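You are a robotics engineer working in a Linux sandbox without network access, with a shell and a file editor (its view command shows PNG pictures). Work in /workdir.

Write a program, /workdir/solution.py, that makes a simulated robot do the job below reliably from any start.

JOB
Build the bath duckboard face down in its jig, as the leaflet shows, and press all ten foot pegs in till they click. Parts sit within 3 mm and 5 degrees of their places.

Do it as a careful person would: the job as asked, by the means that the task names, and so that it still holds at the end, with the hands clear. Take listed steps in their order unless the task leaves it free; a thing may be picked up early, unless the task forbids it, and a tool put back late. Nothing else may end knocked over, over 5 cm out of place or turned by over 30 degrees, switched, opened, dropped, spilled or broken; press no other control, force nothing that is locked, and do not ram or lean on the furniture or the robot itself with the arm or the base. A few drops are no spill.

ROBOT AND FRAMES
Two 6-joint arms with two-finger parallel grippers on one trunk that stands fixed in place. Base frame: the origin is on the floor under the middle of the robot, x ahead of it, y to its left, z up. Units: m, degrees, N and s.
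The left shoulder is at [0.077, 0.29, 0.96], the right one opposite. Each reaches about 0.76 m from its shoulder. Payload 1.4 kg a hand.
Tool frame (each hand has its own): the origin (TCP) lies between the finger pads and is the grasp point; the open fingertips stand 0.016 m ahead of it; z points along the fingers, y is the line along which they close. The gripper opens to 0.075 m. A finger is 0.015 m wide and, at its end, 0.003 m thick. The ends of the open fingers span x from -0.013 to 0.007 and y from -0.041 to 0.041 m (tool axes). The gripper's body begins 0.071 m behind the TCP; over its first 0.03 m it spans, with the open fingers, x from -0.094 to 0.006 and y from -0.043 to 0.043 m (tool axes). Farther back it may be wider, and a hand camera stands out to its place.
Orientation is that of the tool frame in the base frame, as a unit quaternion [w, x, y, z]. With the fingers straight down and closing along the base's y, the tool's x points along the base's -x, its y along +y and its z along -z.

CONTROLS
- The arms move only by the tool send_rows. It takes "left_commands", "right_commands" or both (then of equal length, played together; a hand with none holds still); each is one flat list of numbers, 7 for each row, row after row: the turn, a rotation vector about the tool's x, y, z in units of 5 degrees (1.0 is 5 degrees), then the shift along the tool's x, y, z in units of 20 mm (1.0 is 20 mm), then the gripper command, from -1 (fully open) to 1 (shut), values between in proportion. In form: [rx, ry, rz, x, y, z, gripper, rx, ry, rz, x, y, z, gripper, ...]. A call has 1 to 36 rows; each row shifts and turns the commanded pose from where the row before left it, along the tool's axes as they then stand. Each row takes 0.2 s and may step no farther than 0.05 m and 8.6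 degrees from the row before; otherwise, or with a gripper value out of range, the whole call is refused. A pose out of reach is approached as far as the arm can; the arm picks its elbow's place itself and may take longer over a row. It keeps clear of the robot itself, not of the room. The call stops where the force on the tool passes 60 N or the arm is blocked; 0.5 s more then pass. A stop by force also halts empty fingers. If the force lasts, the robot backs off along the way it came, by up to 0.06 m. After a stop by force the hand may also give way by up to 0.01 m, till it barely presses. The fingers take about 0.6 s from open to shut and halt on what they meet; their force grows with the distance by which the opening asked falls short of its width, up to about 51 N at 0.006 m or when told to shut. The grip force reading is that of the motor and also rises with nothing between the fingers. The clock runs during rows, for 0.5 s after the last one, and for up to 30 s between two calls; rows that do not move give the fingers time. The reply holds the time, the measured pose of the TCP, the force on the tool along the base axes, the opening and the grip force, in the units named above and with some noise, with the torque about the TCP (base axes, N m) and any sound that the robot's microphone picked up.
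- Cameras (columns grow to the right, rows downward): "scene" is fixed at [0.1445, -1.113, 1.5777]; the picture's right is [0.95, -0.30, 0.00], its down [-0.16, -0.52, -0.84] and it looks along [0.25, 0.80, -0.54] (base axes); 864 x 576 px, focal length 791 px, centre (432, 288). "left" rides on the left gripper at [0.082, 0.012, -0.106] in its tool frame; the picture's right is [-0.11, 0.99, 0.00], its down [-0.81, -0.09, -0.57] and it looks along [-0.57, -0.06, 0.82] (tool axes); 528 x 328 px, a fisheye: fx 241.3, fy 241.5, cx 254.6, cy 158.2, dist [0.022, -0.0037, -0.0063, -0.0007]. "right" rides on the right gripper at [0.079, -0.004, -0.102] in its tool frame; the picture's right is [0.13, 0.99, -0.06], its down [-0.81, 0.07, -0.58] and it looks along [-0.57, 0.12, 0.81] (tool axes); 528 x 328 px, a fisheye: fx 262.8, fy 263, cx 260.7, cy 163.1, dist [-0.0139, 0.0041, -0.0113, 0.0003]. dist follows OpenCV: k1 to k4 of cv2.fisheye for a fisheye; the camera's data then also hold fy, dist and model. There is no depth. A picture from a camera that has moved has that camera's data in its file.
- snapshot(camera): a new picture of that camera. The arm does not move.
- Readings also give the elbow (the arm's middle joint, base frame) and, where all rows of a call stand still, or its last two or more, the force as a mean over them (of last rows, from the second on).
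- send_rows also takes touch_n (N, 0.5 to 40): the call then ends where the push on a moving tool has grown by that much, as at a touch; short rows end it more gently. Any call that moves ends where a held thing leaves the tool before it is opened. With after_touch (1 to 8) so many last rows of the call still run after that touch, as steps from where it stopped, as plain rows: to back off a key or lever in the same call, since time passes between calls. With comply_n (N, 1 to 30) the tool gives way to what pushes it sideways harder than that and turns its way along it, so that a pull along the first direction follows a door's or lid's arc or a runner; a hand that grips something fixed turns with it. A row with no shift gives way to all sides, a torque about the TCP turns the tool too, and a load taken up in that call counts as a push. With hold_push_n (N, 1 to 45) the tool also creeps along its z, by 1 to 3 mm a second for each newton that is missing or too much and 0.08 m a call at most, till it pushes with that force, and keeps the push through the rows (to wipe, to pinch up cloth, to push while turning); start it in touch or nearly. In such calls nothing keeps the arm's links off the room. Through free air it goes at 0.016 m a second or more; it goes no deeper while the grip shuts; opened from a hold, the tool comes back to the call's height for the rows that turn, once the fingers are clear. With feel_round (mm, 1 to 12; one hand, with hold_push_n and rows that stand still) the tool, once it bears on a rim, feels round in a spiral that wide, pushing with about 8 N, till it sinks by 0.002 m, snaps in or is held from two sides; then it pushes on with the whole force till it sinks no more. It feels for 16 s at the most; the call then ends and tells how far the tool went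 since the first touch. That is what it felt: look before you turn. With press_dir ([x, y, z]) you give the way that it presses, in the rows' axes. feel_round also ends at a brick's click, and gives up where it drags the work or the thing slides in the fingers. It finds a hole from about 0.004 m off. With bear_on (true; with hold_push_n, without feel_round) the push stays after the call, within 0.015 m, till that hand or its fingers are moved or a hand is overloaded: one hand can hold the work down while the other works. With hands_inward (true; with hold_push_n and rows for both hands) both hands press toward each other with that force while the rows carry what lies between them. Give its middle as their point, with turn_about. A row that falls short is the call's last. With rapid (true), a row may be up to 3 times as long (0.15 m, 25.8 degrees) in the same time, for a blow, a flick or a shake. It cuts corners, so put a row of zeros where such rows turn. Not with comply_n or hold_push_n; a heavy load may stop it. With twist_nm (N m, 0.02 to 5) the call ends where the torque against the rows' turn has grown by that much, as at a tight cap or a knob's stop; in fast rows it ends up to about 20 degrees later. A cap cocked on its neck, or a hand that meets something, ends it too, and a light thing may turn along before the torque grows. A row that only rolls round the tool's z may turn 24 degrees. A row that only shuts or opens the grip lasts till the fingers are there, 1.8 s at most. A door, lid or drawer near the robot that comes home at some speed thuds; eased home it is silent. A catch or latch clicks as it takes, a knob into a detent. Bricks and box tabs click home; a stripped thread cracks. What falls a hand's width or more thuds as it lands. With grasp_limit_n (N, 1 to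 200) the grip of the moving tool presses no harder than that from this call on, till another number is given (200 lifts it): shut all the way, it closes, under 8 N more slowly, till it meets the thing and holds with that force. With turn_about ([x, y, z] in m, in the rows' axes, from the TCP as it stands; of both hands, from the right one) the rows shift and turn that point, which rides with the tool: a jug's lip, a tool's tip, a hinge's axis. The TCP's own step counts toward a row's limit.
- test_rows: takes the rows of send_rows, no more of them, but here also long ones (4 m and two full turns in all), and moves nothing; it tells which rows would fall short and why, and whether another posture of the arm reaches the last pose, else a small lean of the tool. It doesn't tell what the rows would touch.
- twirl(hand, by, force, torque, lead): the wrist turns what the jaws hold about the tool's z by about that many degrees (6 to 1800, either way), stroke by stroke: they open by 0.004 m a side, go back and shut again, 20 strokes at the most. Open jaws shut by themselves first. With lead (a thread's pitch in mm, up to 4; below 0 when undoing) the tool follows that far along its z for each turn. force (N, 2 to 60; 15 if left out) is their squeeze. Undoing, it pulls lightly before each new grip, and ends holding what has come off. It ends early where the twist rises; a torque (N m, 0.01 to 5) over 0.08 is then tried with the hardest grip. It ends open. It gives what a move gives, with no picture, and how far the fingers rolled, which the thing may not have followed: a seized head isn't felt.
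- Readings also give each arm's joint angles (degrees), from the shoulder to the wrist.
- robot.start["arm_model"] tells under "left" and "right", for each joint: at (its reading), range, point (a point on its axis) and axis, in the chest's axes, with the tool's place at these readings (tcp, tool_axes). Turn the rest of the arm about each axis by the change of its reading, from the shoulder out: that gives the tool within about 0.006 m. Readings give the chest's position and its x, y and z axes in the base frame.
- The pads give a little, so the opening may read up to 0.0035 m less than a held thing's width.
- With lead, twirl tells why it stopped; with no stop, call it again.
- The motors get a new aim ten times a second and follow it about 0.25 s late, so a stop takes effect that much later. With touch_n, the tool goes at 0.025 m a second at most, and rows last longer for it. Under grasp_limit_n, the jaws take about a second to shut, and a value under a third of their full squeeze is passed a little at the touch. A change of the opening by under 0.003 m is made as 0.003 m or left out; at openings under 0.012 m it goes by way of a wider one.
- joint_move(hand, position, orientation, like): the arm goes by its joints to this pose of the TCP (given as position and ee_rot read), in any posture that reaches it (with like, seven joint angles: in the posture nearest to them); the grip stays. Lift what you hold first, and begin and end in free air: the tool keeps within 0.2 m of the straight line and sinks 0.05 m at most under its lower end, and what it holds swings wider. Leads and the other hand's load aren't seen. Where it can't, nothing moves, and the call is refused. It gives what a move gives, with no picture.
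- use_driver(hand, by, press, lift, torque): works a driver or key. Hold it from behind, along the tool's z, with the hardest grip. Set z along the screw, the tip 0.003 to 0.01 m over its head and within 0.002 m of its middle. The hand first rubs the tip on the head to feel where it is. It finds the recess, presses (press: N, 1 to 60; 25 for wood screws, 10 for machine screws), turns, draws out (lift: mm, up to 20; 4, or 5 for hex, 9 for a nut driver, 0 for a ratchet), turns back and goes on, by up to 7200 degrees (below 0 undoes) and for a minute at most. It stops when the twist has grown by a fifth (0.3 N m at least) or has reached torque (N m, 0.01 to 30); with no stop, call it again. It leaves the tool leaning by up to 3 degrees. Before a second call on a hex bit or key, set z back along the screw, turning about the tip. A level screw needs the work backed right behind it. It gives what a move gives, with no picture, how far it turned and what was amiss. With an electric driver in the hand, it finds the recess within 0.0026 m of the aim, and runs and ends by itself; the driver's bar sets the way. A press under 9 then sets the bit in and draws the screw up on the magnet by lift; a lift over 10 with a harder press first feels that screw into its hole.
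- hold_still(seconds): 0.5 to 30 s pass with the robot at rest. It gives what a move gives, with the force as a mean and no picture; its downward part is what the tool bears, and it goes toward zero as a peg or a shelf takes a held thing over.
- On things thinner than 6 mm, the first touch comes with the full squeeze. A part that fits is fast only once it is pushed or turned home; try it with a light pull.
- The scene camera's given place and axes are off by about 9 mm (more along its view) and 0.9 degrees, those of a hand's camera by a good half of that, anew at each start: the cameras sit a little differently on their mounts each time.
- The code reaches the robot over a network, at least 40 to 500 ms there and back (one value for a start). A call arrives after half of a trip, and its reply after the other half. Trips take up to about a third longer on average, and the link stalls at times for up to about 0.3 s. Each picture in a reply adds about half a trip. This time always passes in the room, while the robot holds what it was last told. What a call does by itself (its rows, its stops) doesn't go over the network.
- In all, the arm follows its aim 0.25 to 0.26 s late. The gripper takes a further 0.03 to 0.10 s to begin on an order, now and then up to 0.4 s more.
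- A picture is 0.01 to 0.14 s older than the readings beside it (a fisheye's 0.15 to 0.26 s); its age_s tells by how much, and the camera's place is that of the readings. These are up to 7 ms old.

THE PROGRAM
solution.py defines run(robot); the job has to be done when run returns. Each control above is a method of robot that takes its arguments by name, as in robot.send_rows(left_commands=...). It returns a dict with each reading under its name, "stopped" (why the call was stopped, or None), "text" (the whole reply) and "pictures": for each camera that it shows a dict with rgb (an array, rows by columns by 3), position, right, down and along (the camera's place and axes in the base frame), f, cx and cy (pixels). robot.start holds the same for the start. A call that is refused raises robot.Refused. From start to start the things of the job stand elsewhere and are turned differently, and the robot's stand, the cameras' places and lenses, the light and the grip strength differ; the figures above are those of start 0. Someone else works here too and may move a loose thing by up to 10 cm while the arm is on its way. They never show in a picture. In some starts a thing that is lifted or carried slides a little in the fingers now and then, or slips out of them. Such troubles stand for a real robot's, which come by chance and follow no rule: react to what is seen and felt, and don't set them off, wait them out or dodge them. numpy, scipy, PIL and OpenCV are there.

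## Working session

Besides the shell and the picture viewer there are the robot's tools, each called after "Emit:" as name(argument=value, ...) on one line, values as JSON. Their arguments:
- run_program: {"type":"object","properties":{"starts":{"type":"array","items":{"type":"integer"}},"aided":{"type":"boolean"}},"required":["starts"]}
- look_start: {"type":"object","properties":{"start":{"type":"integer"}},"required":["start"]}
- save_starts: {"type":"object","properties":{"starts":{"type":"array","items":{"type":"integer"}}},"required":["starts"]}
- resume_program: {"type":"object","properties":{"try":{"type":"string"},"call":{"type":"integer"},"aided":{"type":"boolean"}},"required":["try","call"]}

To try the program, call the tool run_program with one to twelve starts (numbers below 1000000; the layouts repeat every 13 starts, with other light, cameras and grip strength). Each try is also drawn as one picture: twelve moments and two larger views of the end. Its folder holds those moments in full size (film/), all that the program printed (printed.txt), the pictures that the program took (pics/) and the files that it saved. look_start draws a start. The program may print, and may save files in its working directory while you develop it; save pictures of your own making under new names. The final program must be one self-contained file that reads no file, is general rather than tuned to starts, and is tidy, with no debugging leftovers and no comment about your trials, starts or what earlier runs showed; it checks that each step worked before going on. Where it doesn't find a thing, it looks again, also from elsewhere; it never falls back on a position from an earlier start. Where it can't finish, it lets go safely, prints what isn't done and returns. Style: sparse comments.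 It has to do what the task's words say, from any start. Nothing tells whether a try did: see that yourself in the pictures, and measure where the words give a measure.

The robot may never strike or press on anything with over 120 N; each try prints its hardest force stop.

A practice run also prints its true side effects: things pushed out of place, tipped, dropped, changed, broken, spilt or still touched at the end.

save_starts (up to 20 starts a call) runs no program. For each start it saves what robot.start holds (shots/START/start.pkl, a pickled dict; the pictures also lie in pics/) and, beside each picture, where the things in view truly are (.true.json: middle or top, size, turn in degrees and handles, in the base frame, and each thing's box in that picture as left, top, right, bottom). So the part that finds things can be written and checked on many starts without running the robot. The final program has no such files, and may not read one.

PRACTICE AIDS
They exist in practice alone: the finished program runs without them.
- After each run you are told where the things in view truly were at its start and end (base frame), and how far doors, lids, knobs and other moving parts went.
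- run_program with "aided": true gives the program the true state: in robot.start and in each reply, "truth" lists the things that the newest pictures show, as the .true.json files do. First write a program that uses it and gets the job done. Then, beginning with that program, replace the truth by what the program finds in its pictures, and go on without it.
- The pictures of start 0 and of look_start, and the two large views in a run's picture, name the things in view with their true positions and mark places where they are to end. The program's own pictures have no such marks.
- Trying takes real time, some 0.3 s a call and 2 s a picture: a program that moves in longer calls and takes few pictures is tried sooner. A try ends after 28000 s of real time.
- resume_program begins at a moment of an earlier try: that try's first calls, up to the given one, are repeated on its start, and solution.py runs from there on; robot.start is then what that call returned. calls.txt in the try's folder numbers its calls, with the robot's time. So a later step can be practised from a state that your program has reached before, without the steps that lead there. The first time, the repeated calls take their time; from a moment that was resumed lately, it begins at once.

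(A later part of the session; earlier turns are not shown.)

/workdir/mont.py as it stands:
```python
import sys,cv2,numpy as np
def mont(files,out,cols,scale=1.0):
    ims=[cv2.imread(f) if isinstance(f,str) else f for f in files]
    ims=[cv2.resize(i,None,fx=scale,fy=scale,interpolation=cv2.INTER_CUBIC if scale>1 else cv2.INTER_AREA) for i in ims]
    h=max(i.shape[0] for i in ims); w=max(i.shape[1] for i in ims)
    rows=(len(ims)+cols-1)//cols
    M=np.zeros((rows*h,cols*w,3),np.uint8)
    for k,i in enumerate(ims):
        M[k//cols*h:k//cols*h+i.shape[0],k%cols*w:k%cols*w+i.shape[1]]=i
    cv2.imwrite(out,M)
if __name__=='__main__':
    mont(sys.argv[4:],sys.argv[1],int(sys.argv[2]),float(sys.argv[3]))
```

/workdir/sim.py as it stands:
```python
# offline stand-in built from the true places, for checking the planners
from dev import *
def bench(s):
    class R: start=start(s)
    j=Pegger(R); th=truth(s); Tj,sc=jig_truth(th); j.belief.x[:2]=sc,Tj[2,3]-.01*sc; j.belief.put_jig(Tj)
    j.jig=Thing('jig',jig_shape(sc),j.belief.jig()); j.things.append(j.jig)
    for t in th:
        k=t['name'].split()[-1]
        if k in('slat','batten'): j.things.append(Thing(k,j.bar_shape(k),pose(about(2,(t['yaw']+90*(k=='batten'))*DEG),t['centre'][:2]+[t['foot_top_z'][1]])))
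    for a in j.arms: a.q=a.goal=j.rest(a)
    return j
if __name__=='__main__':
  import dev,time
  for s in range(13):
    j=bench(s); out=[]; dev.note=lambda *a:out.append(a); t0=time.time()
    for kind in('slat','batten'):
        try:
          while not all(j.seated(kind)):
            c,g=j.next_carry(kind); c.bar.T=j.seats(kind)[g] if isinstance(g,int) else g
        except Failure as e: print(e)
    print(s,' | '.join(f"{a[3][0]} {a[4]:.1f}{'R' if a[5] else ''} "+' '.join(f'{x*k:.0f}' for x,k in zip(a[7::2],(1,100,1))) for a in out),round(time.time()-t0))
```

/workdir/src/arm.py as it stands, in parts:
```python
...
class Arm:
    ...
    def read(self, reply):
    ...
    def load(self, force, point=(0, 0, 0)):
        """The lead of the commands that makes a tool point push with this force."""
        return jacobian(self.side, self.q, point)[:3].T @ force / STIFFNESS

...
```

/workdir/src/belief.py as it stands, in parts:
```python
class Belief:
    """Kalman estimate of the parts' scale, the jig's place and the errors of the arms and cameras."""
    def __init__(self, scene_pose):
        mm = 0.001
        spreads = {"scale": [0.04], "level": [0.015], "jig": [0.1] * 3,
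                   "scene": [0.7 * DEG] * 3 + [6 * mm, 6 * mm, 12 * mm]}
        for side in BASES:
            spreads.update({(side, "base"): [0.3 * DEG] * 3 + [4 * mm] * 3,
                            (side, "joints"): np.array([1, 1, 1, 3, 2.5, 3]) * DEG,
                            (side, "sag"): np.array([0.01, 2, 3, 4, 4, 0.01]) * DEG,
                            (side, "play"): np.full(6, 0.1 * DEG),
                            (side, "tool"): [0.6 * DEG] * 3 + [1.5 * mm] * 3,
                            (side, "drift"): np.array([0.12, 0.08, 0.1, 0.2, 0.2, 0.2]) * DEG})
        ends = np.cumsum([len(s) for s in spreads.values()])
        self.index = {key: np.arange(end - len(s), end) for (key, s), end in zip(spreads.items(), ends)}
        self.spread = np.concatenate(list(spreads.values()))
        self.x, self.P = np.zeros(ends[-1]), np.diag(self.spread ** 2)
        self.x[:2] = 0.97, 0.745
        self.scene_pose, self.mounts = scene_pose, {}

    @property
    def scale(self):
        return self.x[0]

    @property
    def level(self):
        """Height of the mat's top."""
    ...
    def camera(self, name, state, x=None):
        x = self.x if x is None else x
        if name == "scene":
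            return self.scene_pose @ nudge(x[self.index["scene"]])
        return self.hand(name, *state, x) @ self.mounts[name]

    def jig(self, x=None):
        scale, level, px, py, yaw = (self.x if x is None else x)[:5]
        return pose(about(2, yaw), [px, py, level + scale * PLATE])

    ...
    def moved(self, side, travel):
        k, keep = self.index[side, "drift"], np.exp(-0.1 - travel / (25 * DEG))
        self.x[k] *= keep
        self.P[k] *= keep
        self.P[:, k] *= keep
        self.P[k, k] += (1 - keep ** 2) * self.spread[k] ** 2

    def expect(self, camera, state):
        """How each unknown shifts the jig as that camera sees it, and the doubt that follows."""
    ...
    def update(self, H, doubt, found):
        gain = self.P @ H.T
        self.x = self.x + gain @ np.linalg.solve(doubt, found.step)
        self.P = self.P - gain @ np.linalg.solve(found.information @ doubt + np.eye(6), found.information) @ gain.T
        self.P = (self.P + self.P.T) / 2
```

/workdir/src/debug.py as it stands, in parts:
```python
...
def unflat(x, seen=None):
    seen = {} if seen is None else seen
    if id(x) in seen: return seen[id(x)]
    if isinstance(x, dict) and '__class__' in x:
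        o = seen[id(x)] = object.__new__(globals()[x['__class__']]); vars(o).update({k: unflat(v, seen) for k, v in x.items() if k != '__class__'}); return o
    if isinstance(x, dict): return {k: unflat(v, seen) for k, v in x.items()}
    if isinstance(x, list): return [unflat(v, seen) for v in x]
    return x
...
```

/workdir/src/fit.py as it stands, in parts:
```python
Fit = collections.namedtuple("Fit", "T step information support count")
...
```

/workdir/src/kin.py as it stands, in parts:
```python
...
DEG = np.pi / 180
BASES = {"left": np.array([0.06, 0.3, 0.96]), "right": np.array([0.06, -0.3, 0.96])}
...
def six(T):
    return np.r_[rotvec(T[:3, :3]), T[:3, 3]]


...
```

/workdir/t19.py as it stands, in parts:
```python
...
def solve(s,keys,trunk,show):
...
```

```bash
cd /workdir && cat src/x12.py src/x13.py; ls; cat n.sh dev.py; cat t19.py | head -60
```

```text
def run(robot):
    job = restore(robot, '/workdir/runs/014_start6/batten.pkl')
    job.__class__ = Pegger
    job.home, job.sweep, job.setbacks = {}, None, 0
    arm = job.arms[1]
    job.note_pegs(job.look_at(arm, apply(job.block.T, [-0.03, 0, 0]), 0.26))
    for n, index in enumerate([5, 4, 9, 0, 1]):
        peg = max([p for p in job.loose_pegs() if stance(p.T)], key=lambda p: -p.place[0])
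        t1, b1 = job.grip_costs(arm, peg.T, True); t2, _ = job.grip_costs(arm, shift(job.mouth(index) + .01 * UP), False)
        job.take_peg(arm, peg, *b1[(t1 + t2).argmin()])
        job.insert(arm, index)
        top = job.mouth(index) + HEAD_H * job.scale * UP
        P = tips_at(arm.T[:3, :3], top, top[2], 0)
        def state(tag):
            r = robot.snapshot(camera='right'); v = View(r['pictures']['right']); v.T = job.belief.camera('right', (arm.q, arm.way)); keep(job, v)
            th = r['truth']; th = th['things'] if isinstance(th, dict) and 'things' in th else th
            if isinstance(th, dict): th = [t for x in th.values() for t in (x['things'] if isinstance(x, dict) else x)]
            t = min([t for t in th if 'peg' in t['name']] or [{'centre': [0, 0, 0], 'tilt': 0, 'foot_top_z': 0}], key=lambda t: norm(t['centre'] - top))
            note(tag, (arm.T - P)[:3, 3] * 1000, arm.reply['right_force'], str(t['centre']), str(t['foot_top_z']), t['tilt'], 'gap', norm((arm.aim - forward('right', arm.q))[:3, 3]) * 1000, (inverse('right', arm.aim) - arm.q) / DEG)
        arm.opening = 0
        arm.settle(shift(.022 * UP) @ P); state('over')
        arm.slide(P); state('touch')
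        try:
            heard = 0
            for force in np.arange(8, 57, 4):
                heard += bool(heard) or 'snap' in arm.bear([force - 2, force]); state(force)
                if heard > (2 if n else 20): break
            arm.bear(force * np.array([0.6, 0.3, 0.1, 0]))
        except Failure: state('stopped')
        arm.lift(0.02); state('lifted')
        job.home[index], peg.T = peg, shift(top)
def run(robot):
    job = Pegger(robot); job.seek_jig()
    for arm in job.arms: job.calibrate(arm)
    rng = np.random.default_rng(1); data = []
    B0 = flat(copy.deepcopy(job.belief))
    for arm in job.arms:
        probe = View(robot.start['pictures'][arm.side]); n = 0
        while n < 26:
            p = np.array([rng.uniform(.26, .68), rng.uniform(-.1, .45) * (1 if arm.side == 'left' else -1) + .08, job.level + rng.uniform(.07, .16)])
            out = np.arctan2(*(p - BASES[arm.side])[1::-1]); tilt = [-35, 55, 10, 40, -15, 25][n % 6] * DEG
            T = pose(tool_axes(out + rng.uniform(-2, 2) * (1 if n % 4 < 2 or tilt < 0 else .3), tilt, rng.normal() * .12), p)
            if strain(arm, T) > 1.5 or job.gap(T, .04, floor=job.level + .035) < .015: continue
            probe.T = T @ job.belief.mounts[arm.side]
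            if len(trace(probe.without([apply(T, l) for l in hand_lumps(.03)]), job.jig.shape, job.jig.T)[0]) < 90: continue
            arm.opening = [.03, .02, .045][n % 3]
            job.travel(arm, T); v = job.picture(arm.side); n += 1
            v.rgb = np.uint8(v.rgb + .5); raw = copy.copy(v); raw.usable = None; v.rgb = np.float32(v.rgb)
            v = job.locate(v, arm, count=2000)
            data.append((arm.side, arm.q, arm.width, flat(raw), inv(v.T) @ job.jig.T, job.scale, v.on_jig, arm.goal, arm.bias.copy()))
    pickle.dump((B0, flat(job.belief), data), open('cal.pkl', 'wb'))
    KEPT.clear(); PENDING.clear()
    arm = job.arms[1]; job.park(arm, 20)
    for k in range(2):
        arm.follow([arm.goal]); note('settled', (arm.q - arm.goal) / DEG)
        T = arm.aim; arm.aim = arm.aim @ nudge([.05, 0, .05, .02, 0, .01])
        arm.follow([arm.goal]); note('off', (arm.q - arm.goal) / DEG)
        r = robot.joint_move(hand='right', position=T[:3, 3].tolist(), orientation=np.roll(Rotation.from_matrix(T[:3, :3]).as_quat(), 1).tolist())
        t0 = arm.reply['clock']; arm.read(r); arm.aim = T; note('moved', (arm.q - arm.goal) / DEG, r['clock'] - t0, r['text'][-200:])
    arm.follow([arm.goal]); note('settled', (arm.q - arm.goal) / DEG)
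build.sh
cal.pkl
cal2.pkl
crop.py
dev.py
fingerfit.py
handeye.pkl
jigfit.py
mont.py
n.sh
obs5.pkl
pegs.pkl
pics
runs
shots
show.py
sim.py
sim2.py
solution.py
src
start0
t1.py
t10.py
t11.py
t12.py
t13.py
t14.py
t15.py
t16.py
t17.py
t18.py
t19.py
t2.py
t3.py
t4.py
t5.py
t6.py
t7.py
t8.py
t9.py
v
#!/bin/bash
# n.sh START : notes of the latest run of that start
cat $(ls -d /workdir/runs/*_start$1 /workdir/runs/*_start$1_* 2>/dev/null | sort | tail -1)/notes.txt
import pickle,json,glob,sys,os
for f in [f for f in 'kin cam shapes fit find belief arm plan world job pegs debug'.split() if os.path.exists(f'/workdir/src/{f}.py')]:
    exec(open(f'/workdir/src/{f}.py').read())
from mont import mont
np.set_printoptions(precision=4,suppress=True,linewidth=170)
def truth(s):
    th={}
    for c in ['scene','left','right']:
        for t in json.load(open(f'/workdir/shots/{s}/pics/000_{c}.true.json'))['things']: th[(t['name'],tuple(t['centre']))]=t
    return list(th.values())
def start(s): return pickle.load(open(f'/workdir/shots/{s}/start.pkl','rb'))
def bgr(a): return np.ascontiguousarray(np.clip(a,0,255).astype(np.uint8)[...,::-1])
def tool0(st,side):
    m=st['arm_model'][side]
    return pose(Rotation.from_matrix(np.array(m['tool_axes']).T).as_matrix(), np.array(m['tcp']) + [0, 0, 0.96])
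def survey(s):
    d=pickle.load(open(f'/workdir/runs/007_start{s}/log.pkl','rb'))
    return d['start'],[e for e in d['log'] if e['kind']=='pic']

def qread(r,side):
    a=np.array(r[side+'_joint angles'])[[0,1,3,4,5,6]]; a[4]-=90
    q=a*DEG*([-1,1,1,1,1,-1] if side=='left' else [1,1,1,1,-1,1])
    T=forward(side,q);J=jacobian(side,q); w=r[side+'_ee_rot']
    e=np.r_[(r[side+'_position']-T[:3,3])/1e-4,rotvec(Rotation.from_quat(w[1:]+w[:1]).as_matrix()@T[:3,:3].T)/8e-4,np.zeros(6)]
    return q+np.linalg.lstsq(np.r_[J[:3]/1e-4,J[3:]/8e-4,np.eye(6)/6e-4],e,rcond=None)[0]
def draw(v,items,k=2,mask=False):
    im=cv2.resize(bgr(v.rgb*(0.6+0.4*v.usable[...,None]) if mask else v.rgb),None,fx=k,fy=k,interpolation=cv2.INTER_CUBIC)
    for S,T in items:
        for u in (trace(v,S,T)[1]+0.5)*k-0.5: cv2.circle(im,tuple(int(round(x*8)) for x in u),8,(0,0,255),-1,cv2.LINE_AA,3)
    return im
def jig_truth(th):
    j=[t for t in th if 'jig' in t['name']][0]; s=(j['size'][0]+j['size'][1])/0.51
    return pose(rot([0,0,j['yaw']*DEG]),j['centre'][:2]+[j['foot_top_z'][0]+0.010*s]),s
U6=np.array([1/DEG]*3+[1e3]*3)
def shape_of(kind,s):
    return {'jig':lambda:jig_shape(s),'slat':lambda:drilled_shape(s,SLAT,SLAT_HOLES),'batten':lambda:drilled_shape(s,BATTEN,BATTEN_HOLES),'block':lambda:drilled_shape(s,BLOCK,[]),'peg':lambda:PegShape(s)}[kind]()
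def rundir(r): return sorted(glob.glob(f'/workdir/runs/*_start{r}'))[-1] if '_' not in str(r) else f'/workdir/runs/{r}'
def kept(r):
    K=unflat(pickle.load(open(rundir(r)+'/kept.pkl','rb')))
    class L:
        def __len__(s): return len(K)
        def __getitem__(s,i):
            v=copy.copy(K[i][0]); v.usable=np.float32(np.unpackbits(v.usable)).reshape(v.rgb.shape[:2]); v.rgb=np.float32(v.rgb); return [v]+K[i][1:]
    return L()
from dev import *
from scipy.optimize import least_squares
O=pickle.load(open('cal2.pkl','rb'))
np.set_printoptions(precision=2,suppress=True,linewidth=220)
def P(R=None,p=None): return pose(np.eye(3) if R is None else R,np.zeros(3) if p is None else p)
def fk(side,q,a):
    q=q+a['joints']+a['sag']*levers(q)+a['gain']*(q-np.array([0,.8,1.5,0,0,0]))
    R0=about(2,q[:,0])@about(1,q[:,1]+q[:,2]+q[:,3])@about(0,-q[:,4])@about(2,q[:,5])
    q=q.copy(); q[:,5]+=a['sag5'][0]*R0[:,2,1]; q[:,4]+=a['sag5'][1]*np.sin(q[:,4])*(1+np.cos(q[:,1:4].sum(1)))
    L=LINKS+a['links']; t=a['twist']
    return (P(rot(a['trunk']),[0,0,.96])@P(rot(a['base'][:3]),BASES[side]-[0,0,.96]+a['base'][3:])@P(about(2,q[:,0]))@P(about(0,t[0]),[L[0],a['side'][0],0])@P(about(1,q[:,1]))@P(about(2,t[1]),[0,0,L[1]])@P(about(1,q[:,2]+CRANK))@P(about(2,t[2]),[0,0,L[2]])
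      @P(about(1,q[:,3]-CRANK))@P(about(2,t[3]),[0,0,L[3]])@P(about(0,-q[:,4]))@P(about(1,t[4]))@P(about(2,q[:,5]))@P(None,TOOL)@nudge(a['tool']))
ALL={'base':[.3*DEG]*3+[.004]*3,'joints':np.array([1,1,1,3,2.5,3])*DEG,'sag':np.array([1e-3,2,3,4,6,1e-3])*DEG,'tool':[.6*DEG]*3+[.002]*3,'gain':[.01]*6,'links':[.002]*4,'twist':[.5*DEG]*5,'side':[.002],'sag5':[.3*DEG]*2}
def solve(s,keys,trunk,show):
    B,D=O[s]; B=unflat(B); s0=B.scale
    W=np.array([np.linalg.cholesky(inv(inv(d[3]*4)+covariance([.03,.03,.03,.2,.2,.2]))).T for d in D])
    sp=np.concatenate([B.spread[:5],[trunk*DEG]*3]+[ALL[k] for _ in BASES for k in keys]); x0=0*sp; x0[:5]=B.x[:5]
    Q={side:np.array([d[1] for d in D if d[0]==side]) for side in BASES}; REL=inv(np.array([d[2] for d in D]))
    def un(x):
        i=8; A={}
        for side in BASES:
            a=A[side]={k:np.zeros(len(v)) for k,v in ALL.items()}; a['trunk']=x[5:8]
            for k in keys: a[k]=x[i:i+len(ALL[k])]; i+=len(ALL[k])
        return A
    def err(x):
        A=un(x); seen=inv(np.concatenate([fk(side,Q[side],A[side])@B.mounts[side] for side in BASES]))@B.jig(x); seen[:,:3,3]*=s0/x[0]; E=REL@seen
        return np.c_[Rotation.from_matrix(E[:,:3,:3]).as_rotvec(),E[:,:3,3]]
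    r=least_squares(lambda u:np.r_[np.einsum('nij,nj->ni',W,err(x0+u*sp)).ravel(),u],0*sp,loss='soft_l1',f_scale=2); x=x0+r.x*sp
    if show:
        print(s,'trunk',x[5:8]/DEG,'scale',round(x[0],4))
        for a in un(x).values(): print('   ',*[f"{k} {a[k]*(U6 if k in('base','tool') else 1000 if k in('links','side') else 100 if k=='gain' else 1/DEG)}" for k in show])
    return round(2*r.cost/len(D),1)
if __name__=='__main__':
  b=['joints','sag','tool']
  for keys,trunk in [(b,1e-4),(b,2),(b+['base'],1e-4)]+[(b+[k],2) for k in('base','gain','links','twist','side','sag5')]+[(list(ALL),2)]:
    print(keys[3:],trunk,[float(solve(s,keys,trunk,0)) for s in O])
```

View /workdir/start0/pics/000_scene.png

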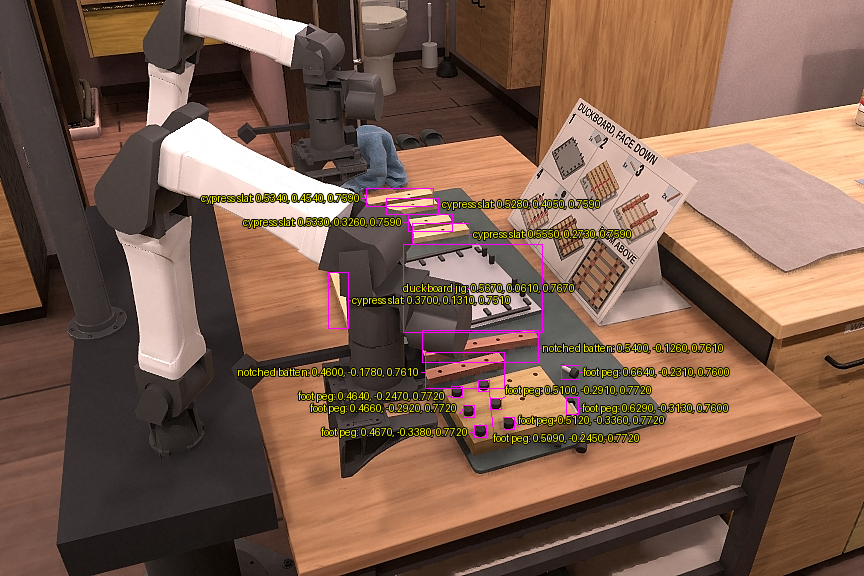

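```bash
cd /workdir && mkdir -p bak && cp -r src bak/src_ctx4
cat t18.py; cat sim2.py; python - <<'E'
from t19 import *
for s in O: solve(s,['joints','sag','tool','base'],2,['joints','sag','tool','base'])
E
```

```text
from dev import *
from scipy.optimize import least_squares
O=pickle.load(open('cal2.pkl','rb'))
np.set_printoptions(precision=2,suppress=True,linewidth=200)
for s,(B,D) in O.items():
    B=unflat(B); s0=B.scale; n=len(B.x); sp=np.r_[B.spread,np.tile([.3*DEG]*3+[.002]*3,2)]
    for side in BASES: sp[B.index[side,'drift']]=1e-7; sp[B.index[side,'play']]=1e-7
    x0=np.zeros(n+12); x0[:5]=B.x[:5]
    W=[np.linalg.cholesky(inv(inv(d[3]*4)+covariance([.03,.03,.03,.2,.2,.2]))).T for d in D]
    def err(x):
        E=[]
        for side,q,rel,*_ in D:
            m=x[n+6*(side=='right'):][:6]; seen=inv(B.camera(side,(q,0),x[:n]))@B.jig(x[:n]); seen[:3,3]*=s0/x[0]
            E.append(six(inv(rel)@seen))
        return np.array(E)
    r=least_squares(lambda u:np.r_[np.einsum('nij,nj->ni',W,err(x0+u*sp)).ravel(),u],np.zeros(n+12)); x=x0+r.x*sp
    print(s,'chi2/view',round((r.fun[:-n-12]**2).sum()/len(D),1),'rms',np.sqrt((err(x)**2).mean(0))*U6,'scale',round(x[0],4))
    for side in BASES: print('   ',*[f"{k} {x[B.index[side,k]]*(U6 if k in('base','tool') else 1/DEG)}" for k in('base','joints','sag','tool')])
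# offline peg planner check
from sim import *
import dev,time
P=pickle.load(open('pegs.pkl','rb'))
for s in ([int(a) for a in sys.argv[1:]] or P):
    j=bench(s); out=[]; dev.note=lambda *a:out.append(a); t0=time.time()
    for kind in('slat','batten'):
        j.forget(j.all_of(kind)); j.things+=[Thing(kind,j.bar_shape(kind),T) for T in j.seats(kind)]
    B,pegs,lv=P[s]; dz=shift((j.level-lv)*UP); j.block=Thing('block',drilled_shape(j.scale,BLOCK,[]),dz@B); j.things.append(j.block)
    for T in pegs[:10]:
        T=dz@T
        if not stance(T): h=apply(T,HEAD); h[2]=j.level+HEAD_R*j.scale; T=lying(h,yaw_of(level_frame(T)),j.scale)
        j.things.append(Thing('peg',PegShape(j.scale),T))
    line=[];n=0
    while j.loose_pegs():
        try: h=j.next_hop()
        except Failure as e: line.append(str(e)); break
        n+=1
        g=h.grasp; line.append(f"{'ULD'[1-stance(h.peg.T)]}{h.arm.side[0]} t{-np.arcsin(g[2,0])/DEG:.0f}"+(f" l{np.arcsin(g[2,1])/DEG:.0f} s{np.arcsin(min(1,abs(g[0,1])))/DEG:.0f} o{h.opening*1000:.0f}" if not stance(h.peg.T) and not isinstance(h.goal,int) else '')+f">{h.goal if isinstance(h.goal,int) else '_'}")
        if isinstance(h.goal,int): j.home[h.goal]=h.peg; h.peg.T=shift(j.mouth(h.goal)+HEAD_H*UP)
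        else: h.peg.T=h.goal
    print(s,np.round(out[0][1],1),round((time.time()-t0)/n,1),'s/hop\n   ',' | '.join(line),flush=True)
6 trunk [-0.03 -1.27 -0.01] scale 0.9358
    joints [-0.53  0.93 -0.09  1.15  1.78  0.48] sag [-0.    0.78  0.48  3.95 -5.76  0.  ] tool [ 0.1   0.11  0.01 -0.83  0.16 -1.12] base [-0.03 -0.   -0.05 -0.47 -2.66 -0.61]
    joints [ 0.2   0.91 -0.08  1.66 -1.39 -4.61] sag [ 0.    0.83  1.47  2.45 -6.23  0.  ] tool [ 0.11 -0.15 -0.16 -0.8   0.11 -0.96] base [ 0.06 -0.02  0.02  0.47  2.65  0.58]
0 trunk [ 0.08 -1.3  -0.04] scale 0.9725
    joints [ 0.16  1.41  0.09  1.3  -0.19 -2.85] sag [ 0.    0.35  1.11  2.34 -4.41 -0.  ] tool [ 0.03 -0.18 -0.1  -0.9  -0.01 -2.26] base [-0.06 -0.14  0.01  1.12  2.02 -0.27]
    joints [ 0.59  0.7   0.18  0.45 -1.2   2.55] sag [ 0.    0.88  0.95  2.52 -5.73  0.  ] tool [ 0.04 -0.03  0.09 -1.4  -0.01 -1.11] base [ 0.07  0.11  0.05 -1.12 -2.02 -0.02]
9 trunk [ 0.06 -0.85  0.02] scale 0.9877
    joints [-0.6  -0.34  0.42 -0.7   0.06 -0.61] sag [ 0.    1.51  0.13  3.05 -3.32 -0.  ] tool [ 0.09 -0.16 -0.02 -0.79 -0.08 -2.3 ] base [ 0.27  0.25 -0.05 -1.64 -0.19  0.59]
    joints [-0.48  0.92 -0.67  2.4   0.19 -2.5 ] sag [ 0.   0.8  1.8  1.6 -6.1  0. ] tool [ 0.09  0.05 -0.1  -0.74  0.17 -0.98] base [-0.31 -0.28 -0.04  1.64  0.19 -0.55]
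1 trunk [ 0.13 -0.57  0.07] scale 0.9416
    joints [-0.79 -0.05 -0.25 -1.05  0.95  1.01] sag [ 0.    1.18  1.09  3.04 -5.81 -0.  ] tool [ 0.15 -0.15 -0.   -0.88  0.64 -1.74] base [ 0.25  0.   -0.07 -2.33 -0.89  0.68]
    joints [-0.77 -0.23  0.32  0.88  1.42 -1.85] sag [ 0.    1.1   0.9   3.18 -6.98 -0.  ] tool [ 0.22 -0.16 -0.07 -1.17 -0.02 -1.3 ] base [-0.3  -0.02 -0.06  2.34  0.9  -0.71]
3 trunk [ 0.12 -0.25  0.09] scale 0.9996
    joints [-0.71  0.43 -0.43 -2.99  1.44  2.35] sag [-0.    0.53  1.79 -0.1  -2.83  0.  ] tool [ 0.09 -0.51  0.07 -0.81  0.31 -3.26] base [ 0.15 -0.01 -0.06 -1.18 -1.28  1.04]
    joints [-0.07  0.03 -0.41 -1.43 -0.03 -3.99] sag [-0.    0.75  0.63  3.   -5.3  -0.  ] tool [ 0.09 -0.03 -0.14 -0.52  0.14 -1.15] base [-0.22  0.01 -0.01  1.17  1.28 -1.11]
```

```bash
cd /workdir && python - <<'E'
import re
def sub(f,a,b,n=1):
    s=open(f).read(); assert s.count(a)>=1,(f,a); open(f,'w').write(s.replace(a,b) if n==0 else s.replace(a,b,n))
open('ed.py','w').write('''def sub(f,a,b):
    f='/workdir/src/'+f+'.py'; s=open(f).read(); assert s.count(a)==1,(f,s.count(a),a); open(f,'w').write(s.replace(a,b))
def between(f,a,b,new):
    f='/workdir/src/'+f+'.py'; s=open(f).read(); assert s.count(a)==1,(f,s.count(a),a); i=s.index(a); j=s.index(b,i+len(a)) if b else len(s); open(f,'w').write(s[:i]+new+s[j:])
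''')
from ed import *
between('belief','''            spreads.update({(side, "base")''','''                            (side, "drift")''','''            spreads.update({(side, "base"): np.r_[np.array([0.25, 0.2, 0.1]) * DEG, 2.5 * mm, 2.5 * mm, 1.5 * mm],
                            (side, "joints"): np.array([0.7, 0.8, 0.5, 2, 1.6, 3]) * DEG,
                            (side, "sag"): np.array([0.01, 0.6, 0.8, 1.3, 1.5, 0.01]) * DEG,
                            (side, "play"): np.full(6, 0.1 * DEG),
                            (side, "tool"): [0.25 * DEG] * 3 + [0.5 * mm, 0.4 * mm, 1.0 * mm],
''')
sub('belief','''        self.x[:2] = 0.97, 0.745
''','''        self.x[:2] = 0.97, 0.745
        stoop = np.zeros(ends[-1])
        for side in BASES:
            self.x[self.index[side, "sag"]] = np.array([0, 0.9, 1.0, 2.5, -5.2, 0]) * DEG
            self.x[self.index[side, "tool"][3:]] = -0.9 * mm, 0, -1.5 * mm
            stoop[self.index[side, "base"][1]] = 0.8 * DEG  # the trunk's pitch, which both arms share
        self.x -= stoop
        self.P += np.outer(stoop, stoop)
''')
E
cat t17.py
```

```text
from dev import *
O={}
for s in (6,0,9,1,3):
    B0,B,data=pickle.load(open(f'runs/022_start{s}/cal.pkl','rb')); B=unflat(B); D=[]; S=jig_shape(B.scale)
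    for side,q,w,raw,rel,sc,ok,goal,bias in data:
        v=unflat(raw); v.rgb=np.float32(v.rgb); v.usable=View(start(s)['pictures'][side]).usable
        v.T=B.camera(side,(q,0)); v=v.without([apply(B.hand(side,q),l) for l in hand_lumps(w)])
        f=fit(v,S,B.jig(),[1,1,1,4,4,4]); 
        # information about measured relative pose
        P=inv(covariance([1,1,1,4,4,4])); z=np.linalg.solve(f.information+P*1e-4,(f.information+P)@f.step)
        D.append((side,q,inv(v.T)@B.jig()@nudge(z),f.information,f.support,goal,bias))
    O[s]=(flat(B),D); print(s,B.scale,jig_truth(truth(s))[1],np.round(np.percentile([d[4] for d in D],[0,10,50]),2), (B.jig()-jig_truth(truth(s))[0])[:3,3]*1000)
pickle.dump(O,open('cal2.pkl','wb'))
```

```bash
cd /workdir && cat > t20.py <<'E'
from dev import *
O=pickle.load(open('cal2.pkl','rb'))
np.set_printoptions(precision=1,suppress=True,linewidth=220)
for s,(BB,D) in O.items():
    BB=unflat(BB); B=Belief(BB.scene_pose); B.mounts=BB.mounts; B.x[:5]=BB.x[:5]; B.x[0]=BB.x[0]; B.P[1,1]=.006**2; B.P[2:5,2:5]=np.diag([.01,.01,.02])**2
    def resid(d):
        seen=inv(B.camera(d[0],(d[1],0)))@B.jig(); rel=d[2].copy(); rel[:3,3]*=B.scale/BB.scale; return seen,rel
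    def tooerr(d):
        seen,rel=resid(d); m=inv(B.mounts[d[0]]); return (inv(rel)@m-inv(seen)@m)[:3,3]*1000
    out=[]
    for n in range(9):
        for side in BASES:
            C=[d for d in D if d[0]==side]; t0=time.time()
            d=max(C,key=lambda d:np.linalg.slogdet(B.expect(side,(d[1],0))[1])[1]); dt=(time.time()-t0)/len(C)
            B.moved(side,1); H,doubt=B.expect(side,(d[1],0)); seen,rel=resid(d); z=six(inv(seen)@rel)
            step=np.linalg.solve(d[3]+inv(doubt),d[3]@z); B.update(H,doubt,Fit(None,step,d[3],1,1)); B.moved(side,10)
        E=np.array([tooerr(d) for d in D]); out.append((np.sqrt((E**2).sum(1).mean()),np.sqrt((E[:,2]**2).mean())))
    print(s,round(dt,3),'rms3d',np.array(out)[:,0],'z',np.array(out)[:,1],'scale',round(B.scale,4),round(BB.scale,4))
E
python t20.py
```

```text
6 0.006 rms3d [4.8 2.6 2.3 2.3 2.2 2.2 2.2 2.2 2.2] z [2.5 1.5 1.4 1.4 1.4 1.4 1.4 1.4 1.4] scale 0.9382 0.9372
0 0.006 rms3d [3.8 2.  1.8 1.8 1.8 1.8 1.8 1.8 1.8] z [1.9 1.2 1.2 1.3 1.3 1.3 1.3 1.3 1.3] scale 0.9734 0.9754
9 0.006 rms3d [4.  2.2 2.  1.7 1.7 1.7 1.7 1.7 1.7] z [2.2 1.4 1.3 1.1 1.  1.  1.1 1.1 1.1] scale 0.9876 0.9889
1 0.006 rms3d [5.7 4.4 3.7 3.1 3.2 3.  3.1 3.  3. ] z [3.5 2.3 2.1 2.1 2.1 1.9 2.  1.9 1.9] scale 0.9426 0.9429
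3 0.006 rms3d [6.  3.6 3.5 3.1 3.  3.  2.9 2.9 2.9] z [2.9 2.9 2.7 2.1 2.  2.  2.  2.  2. ] scale 0.9975 0.9994
```

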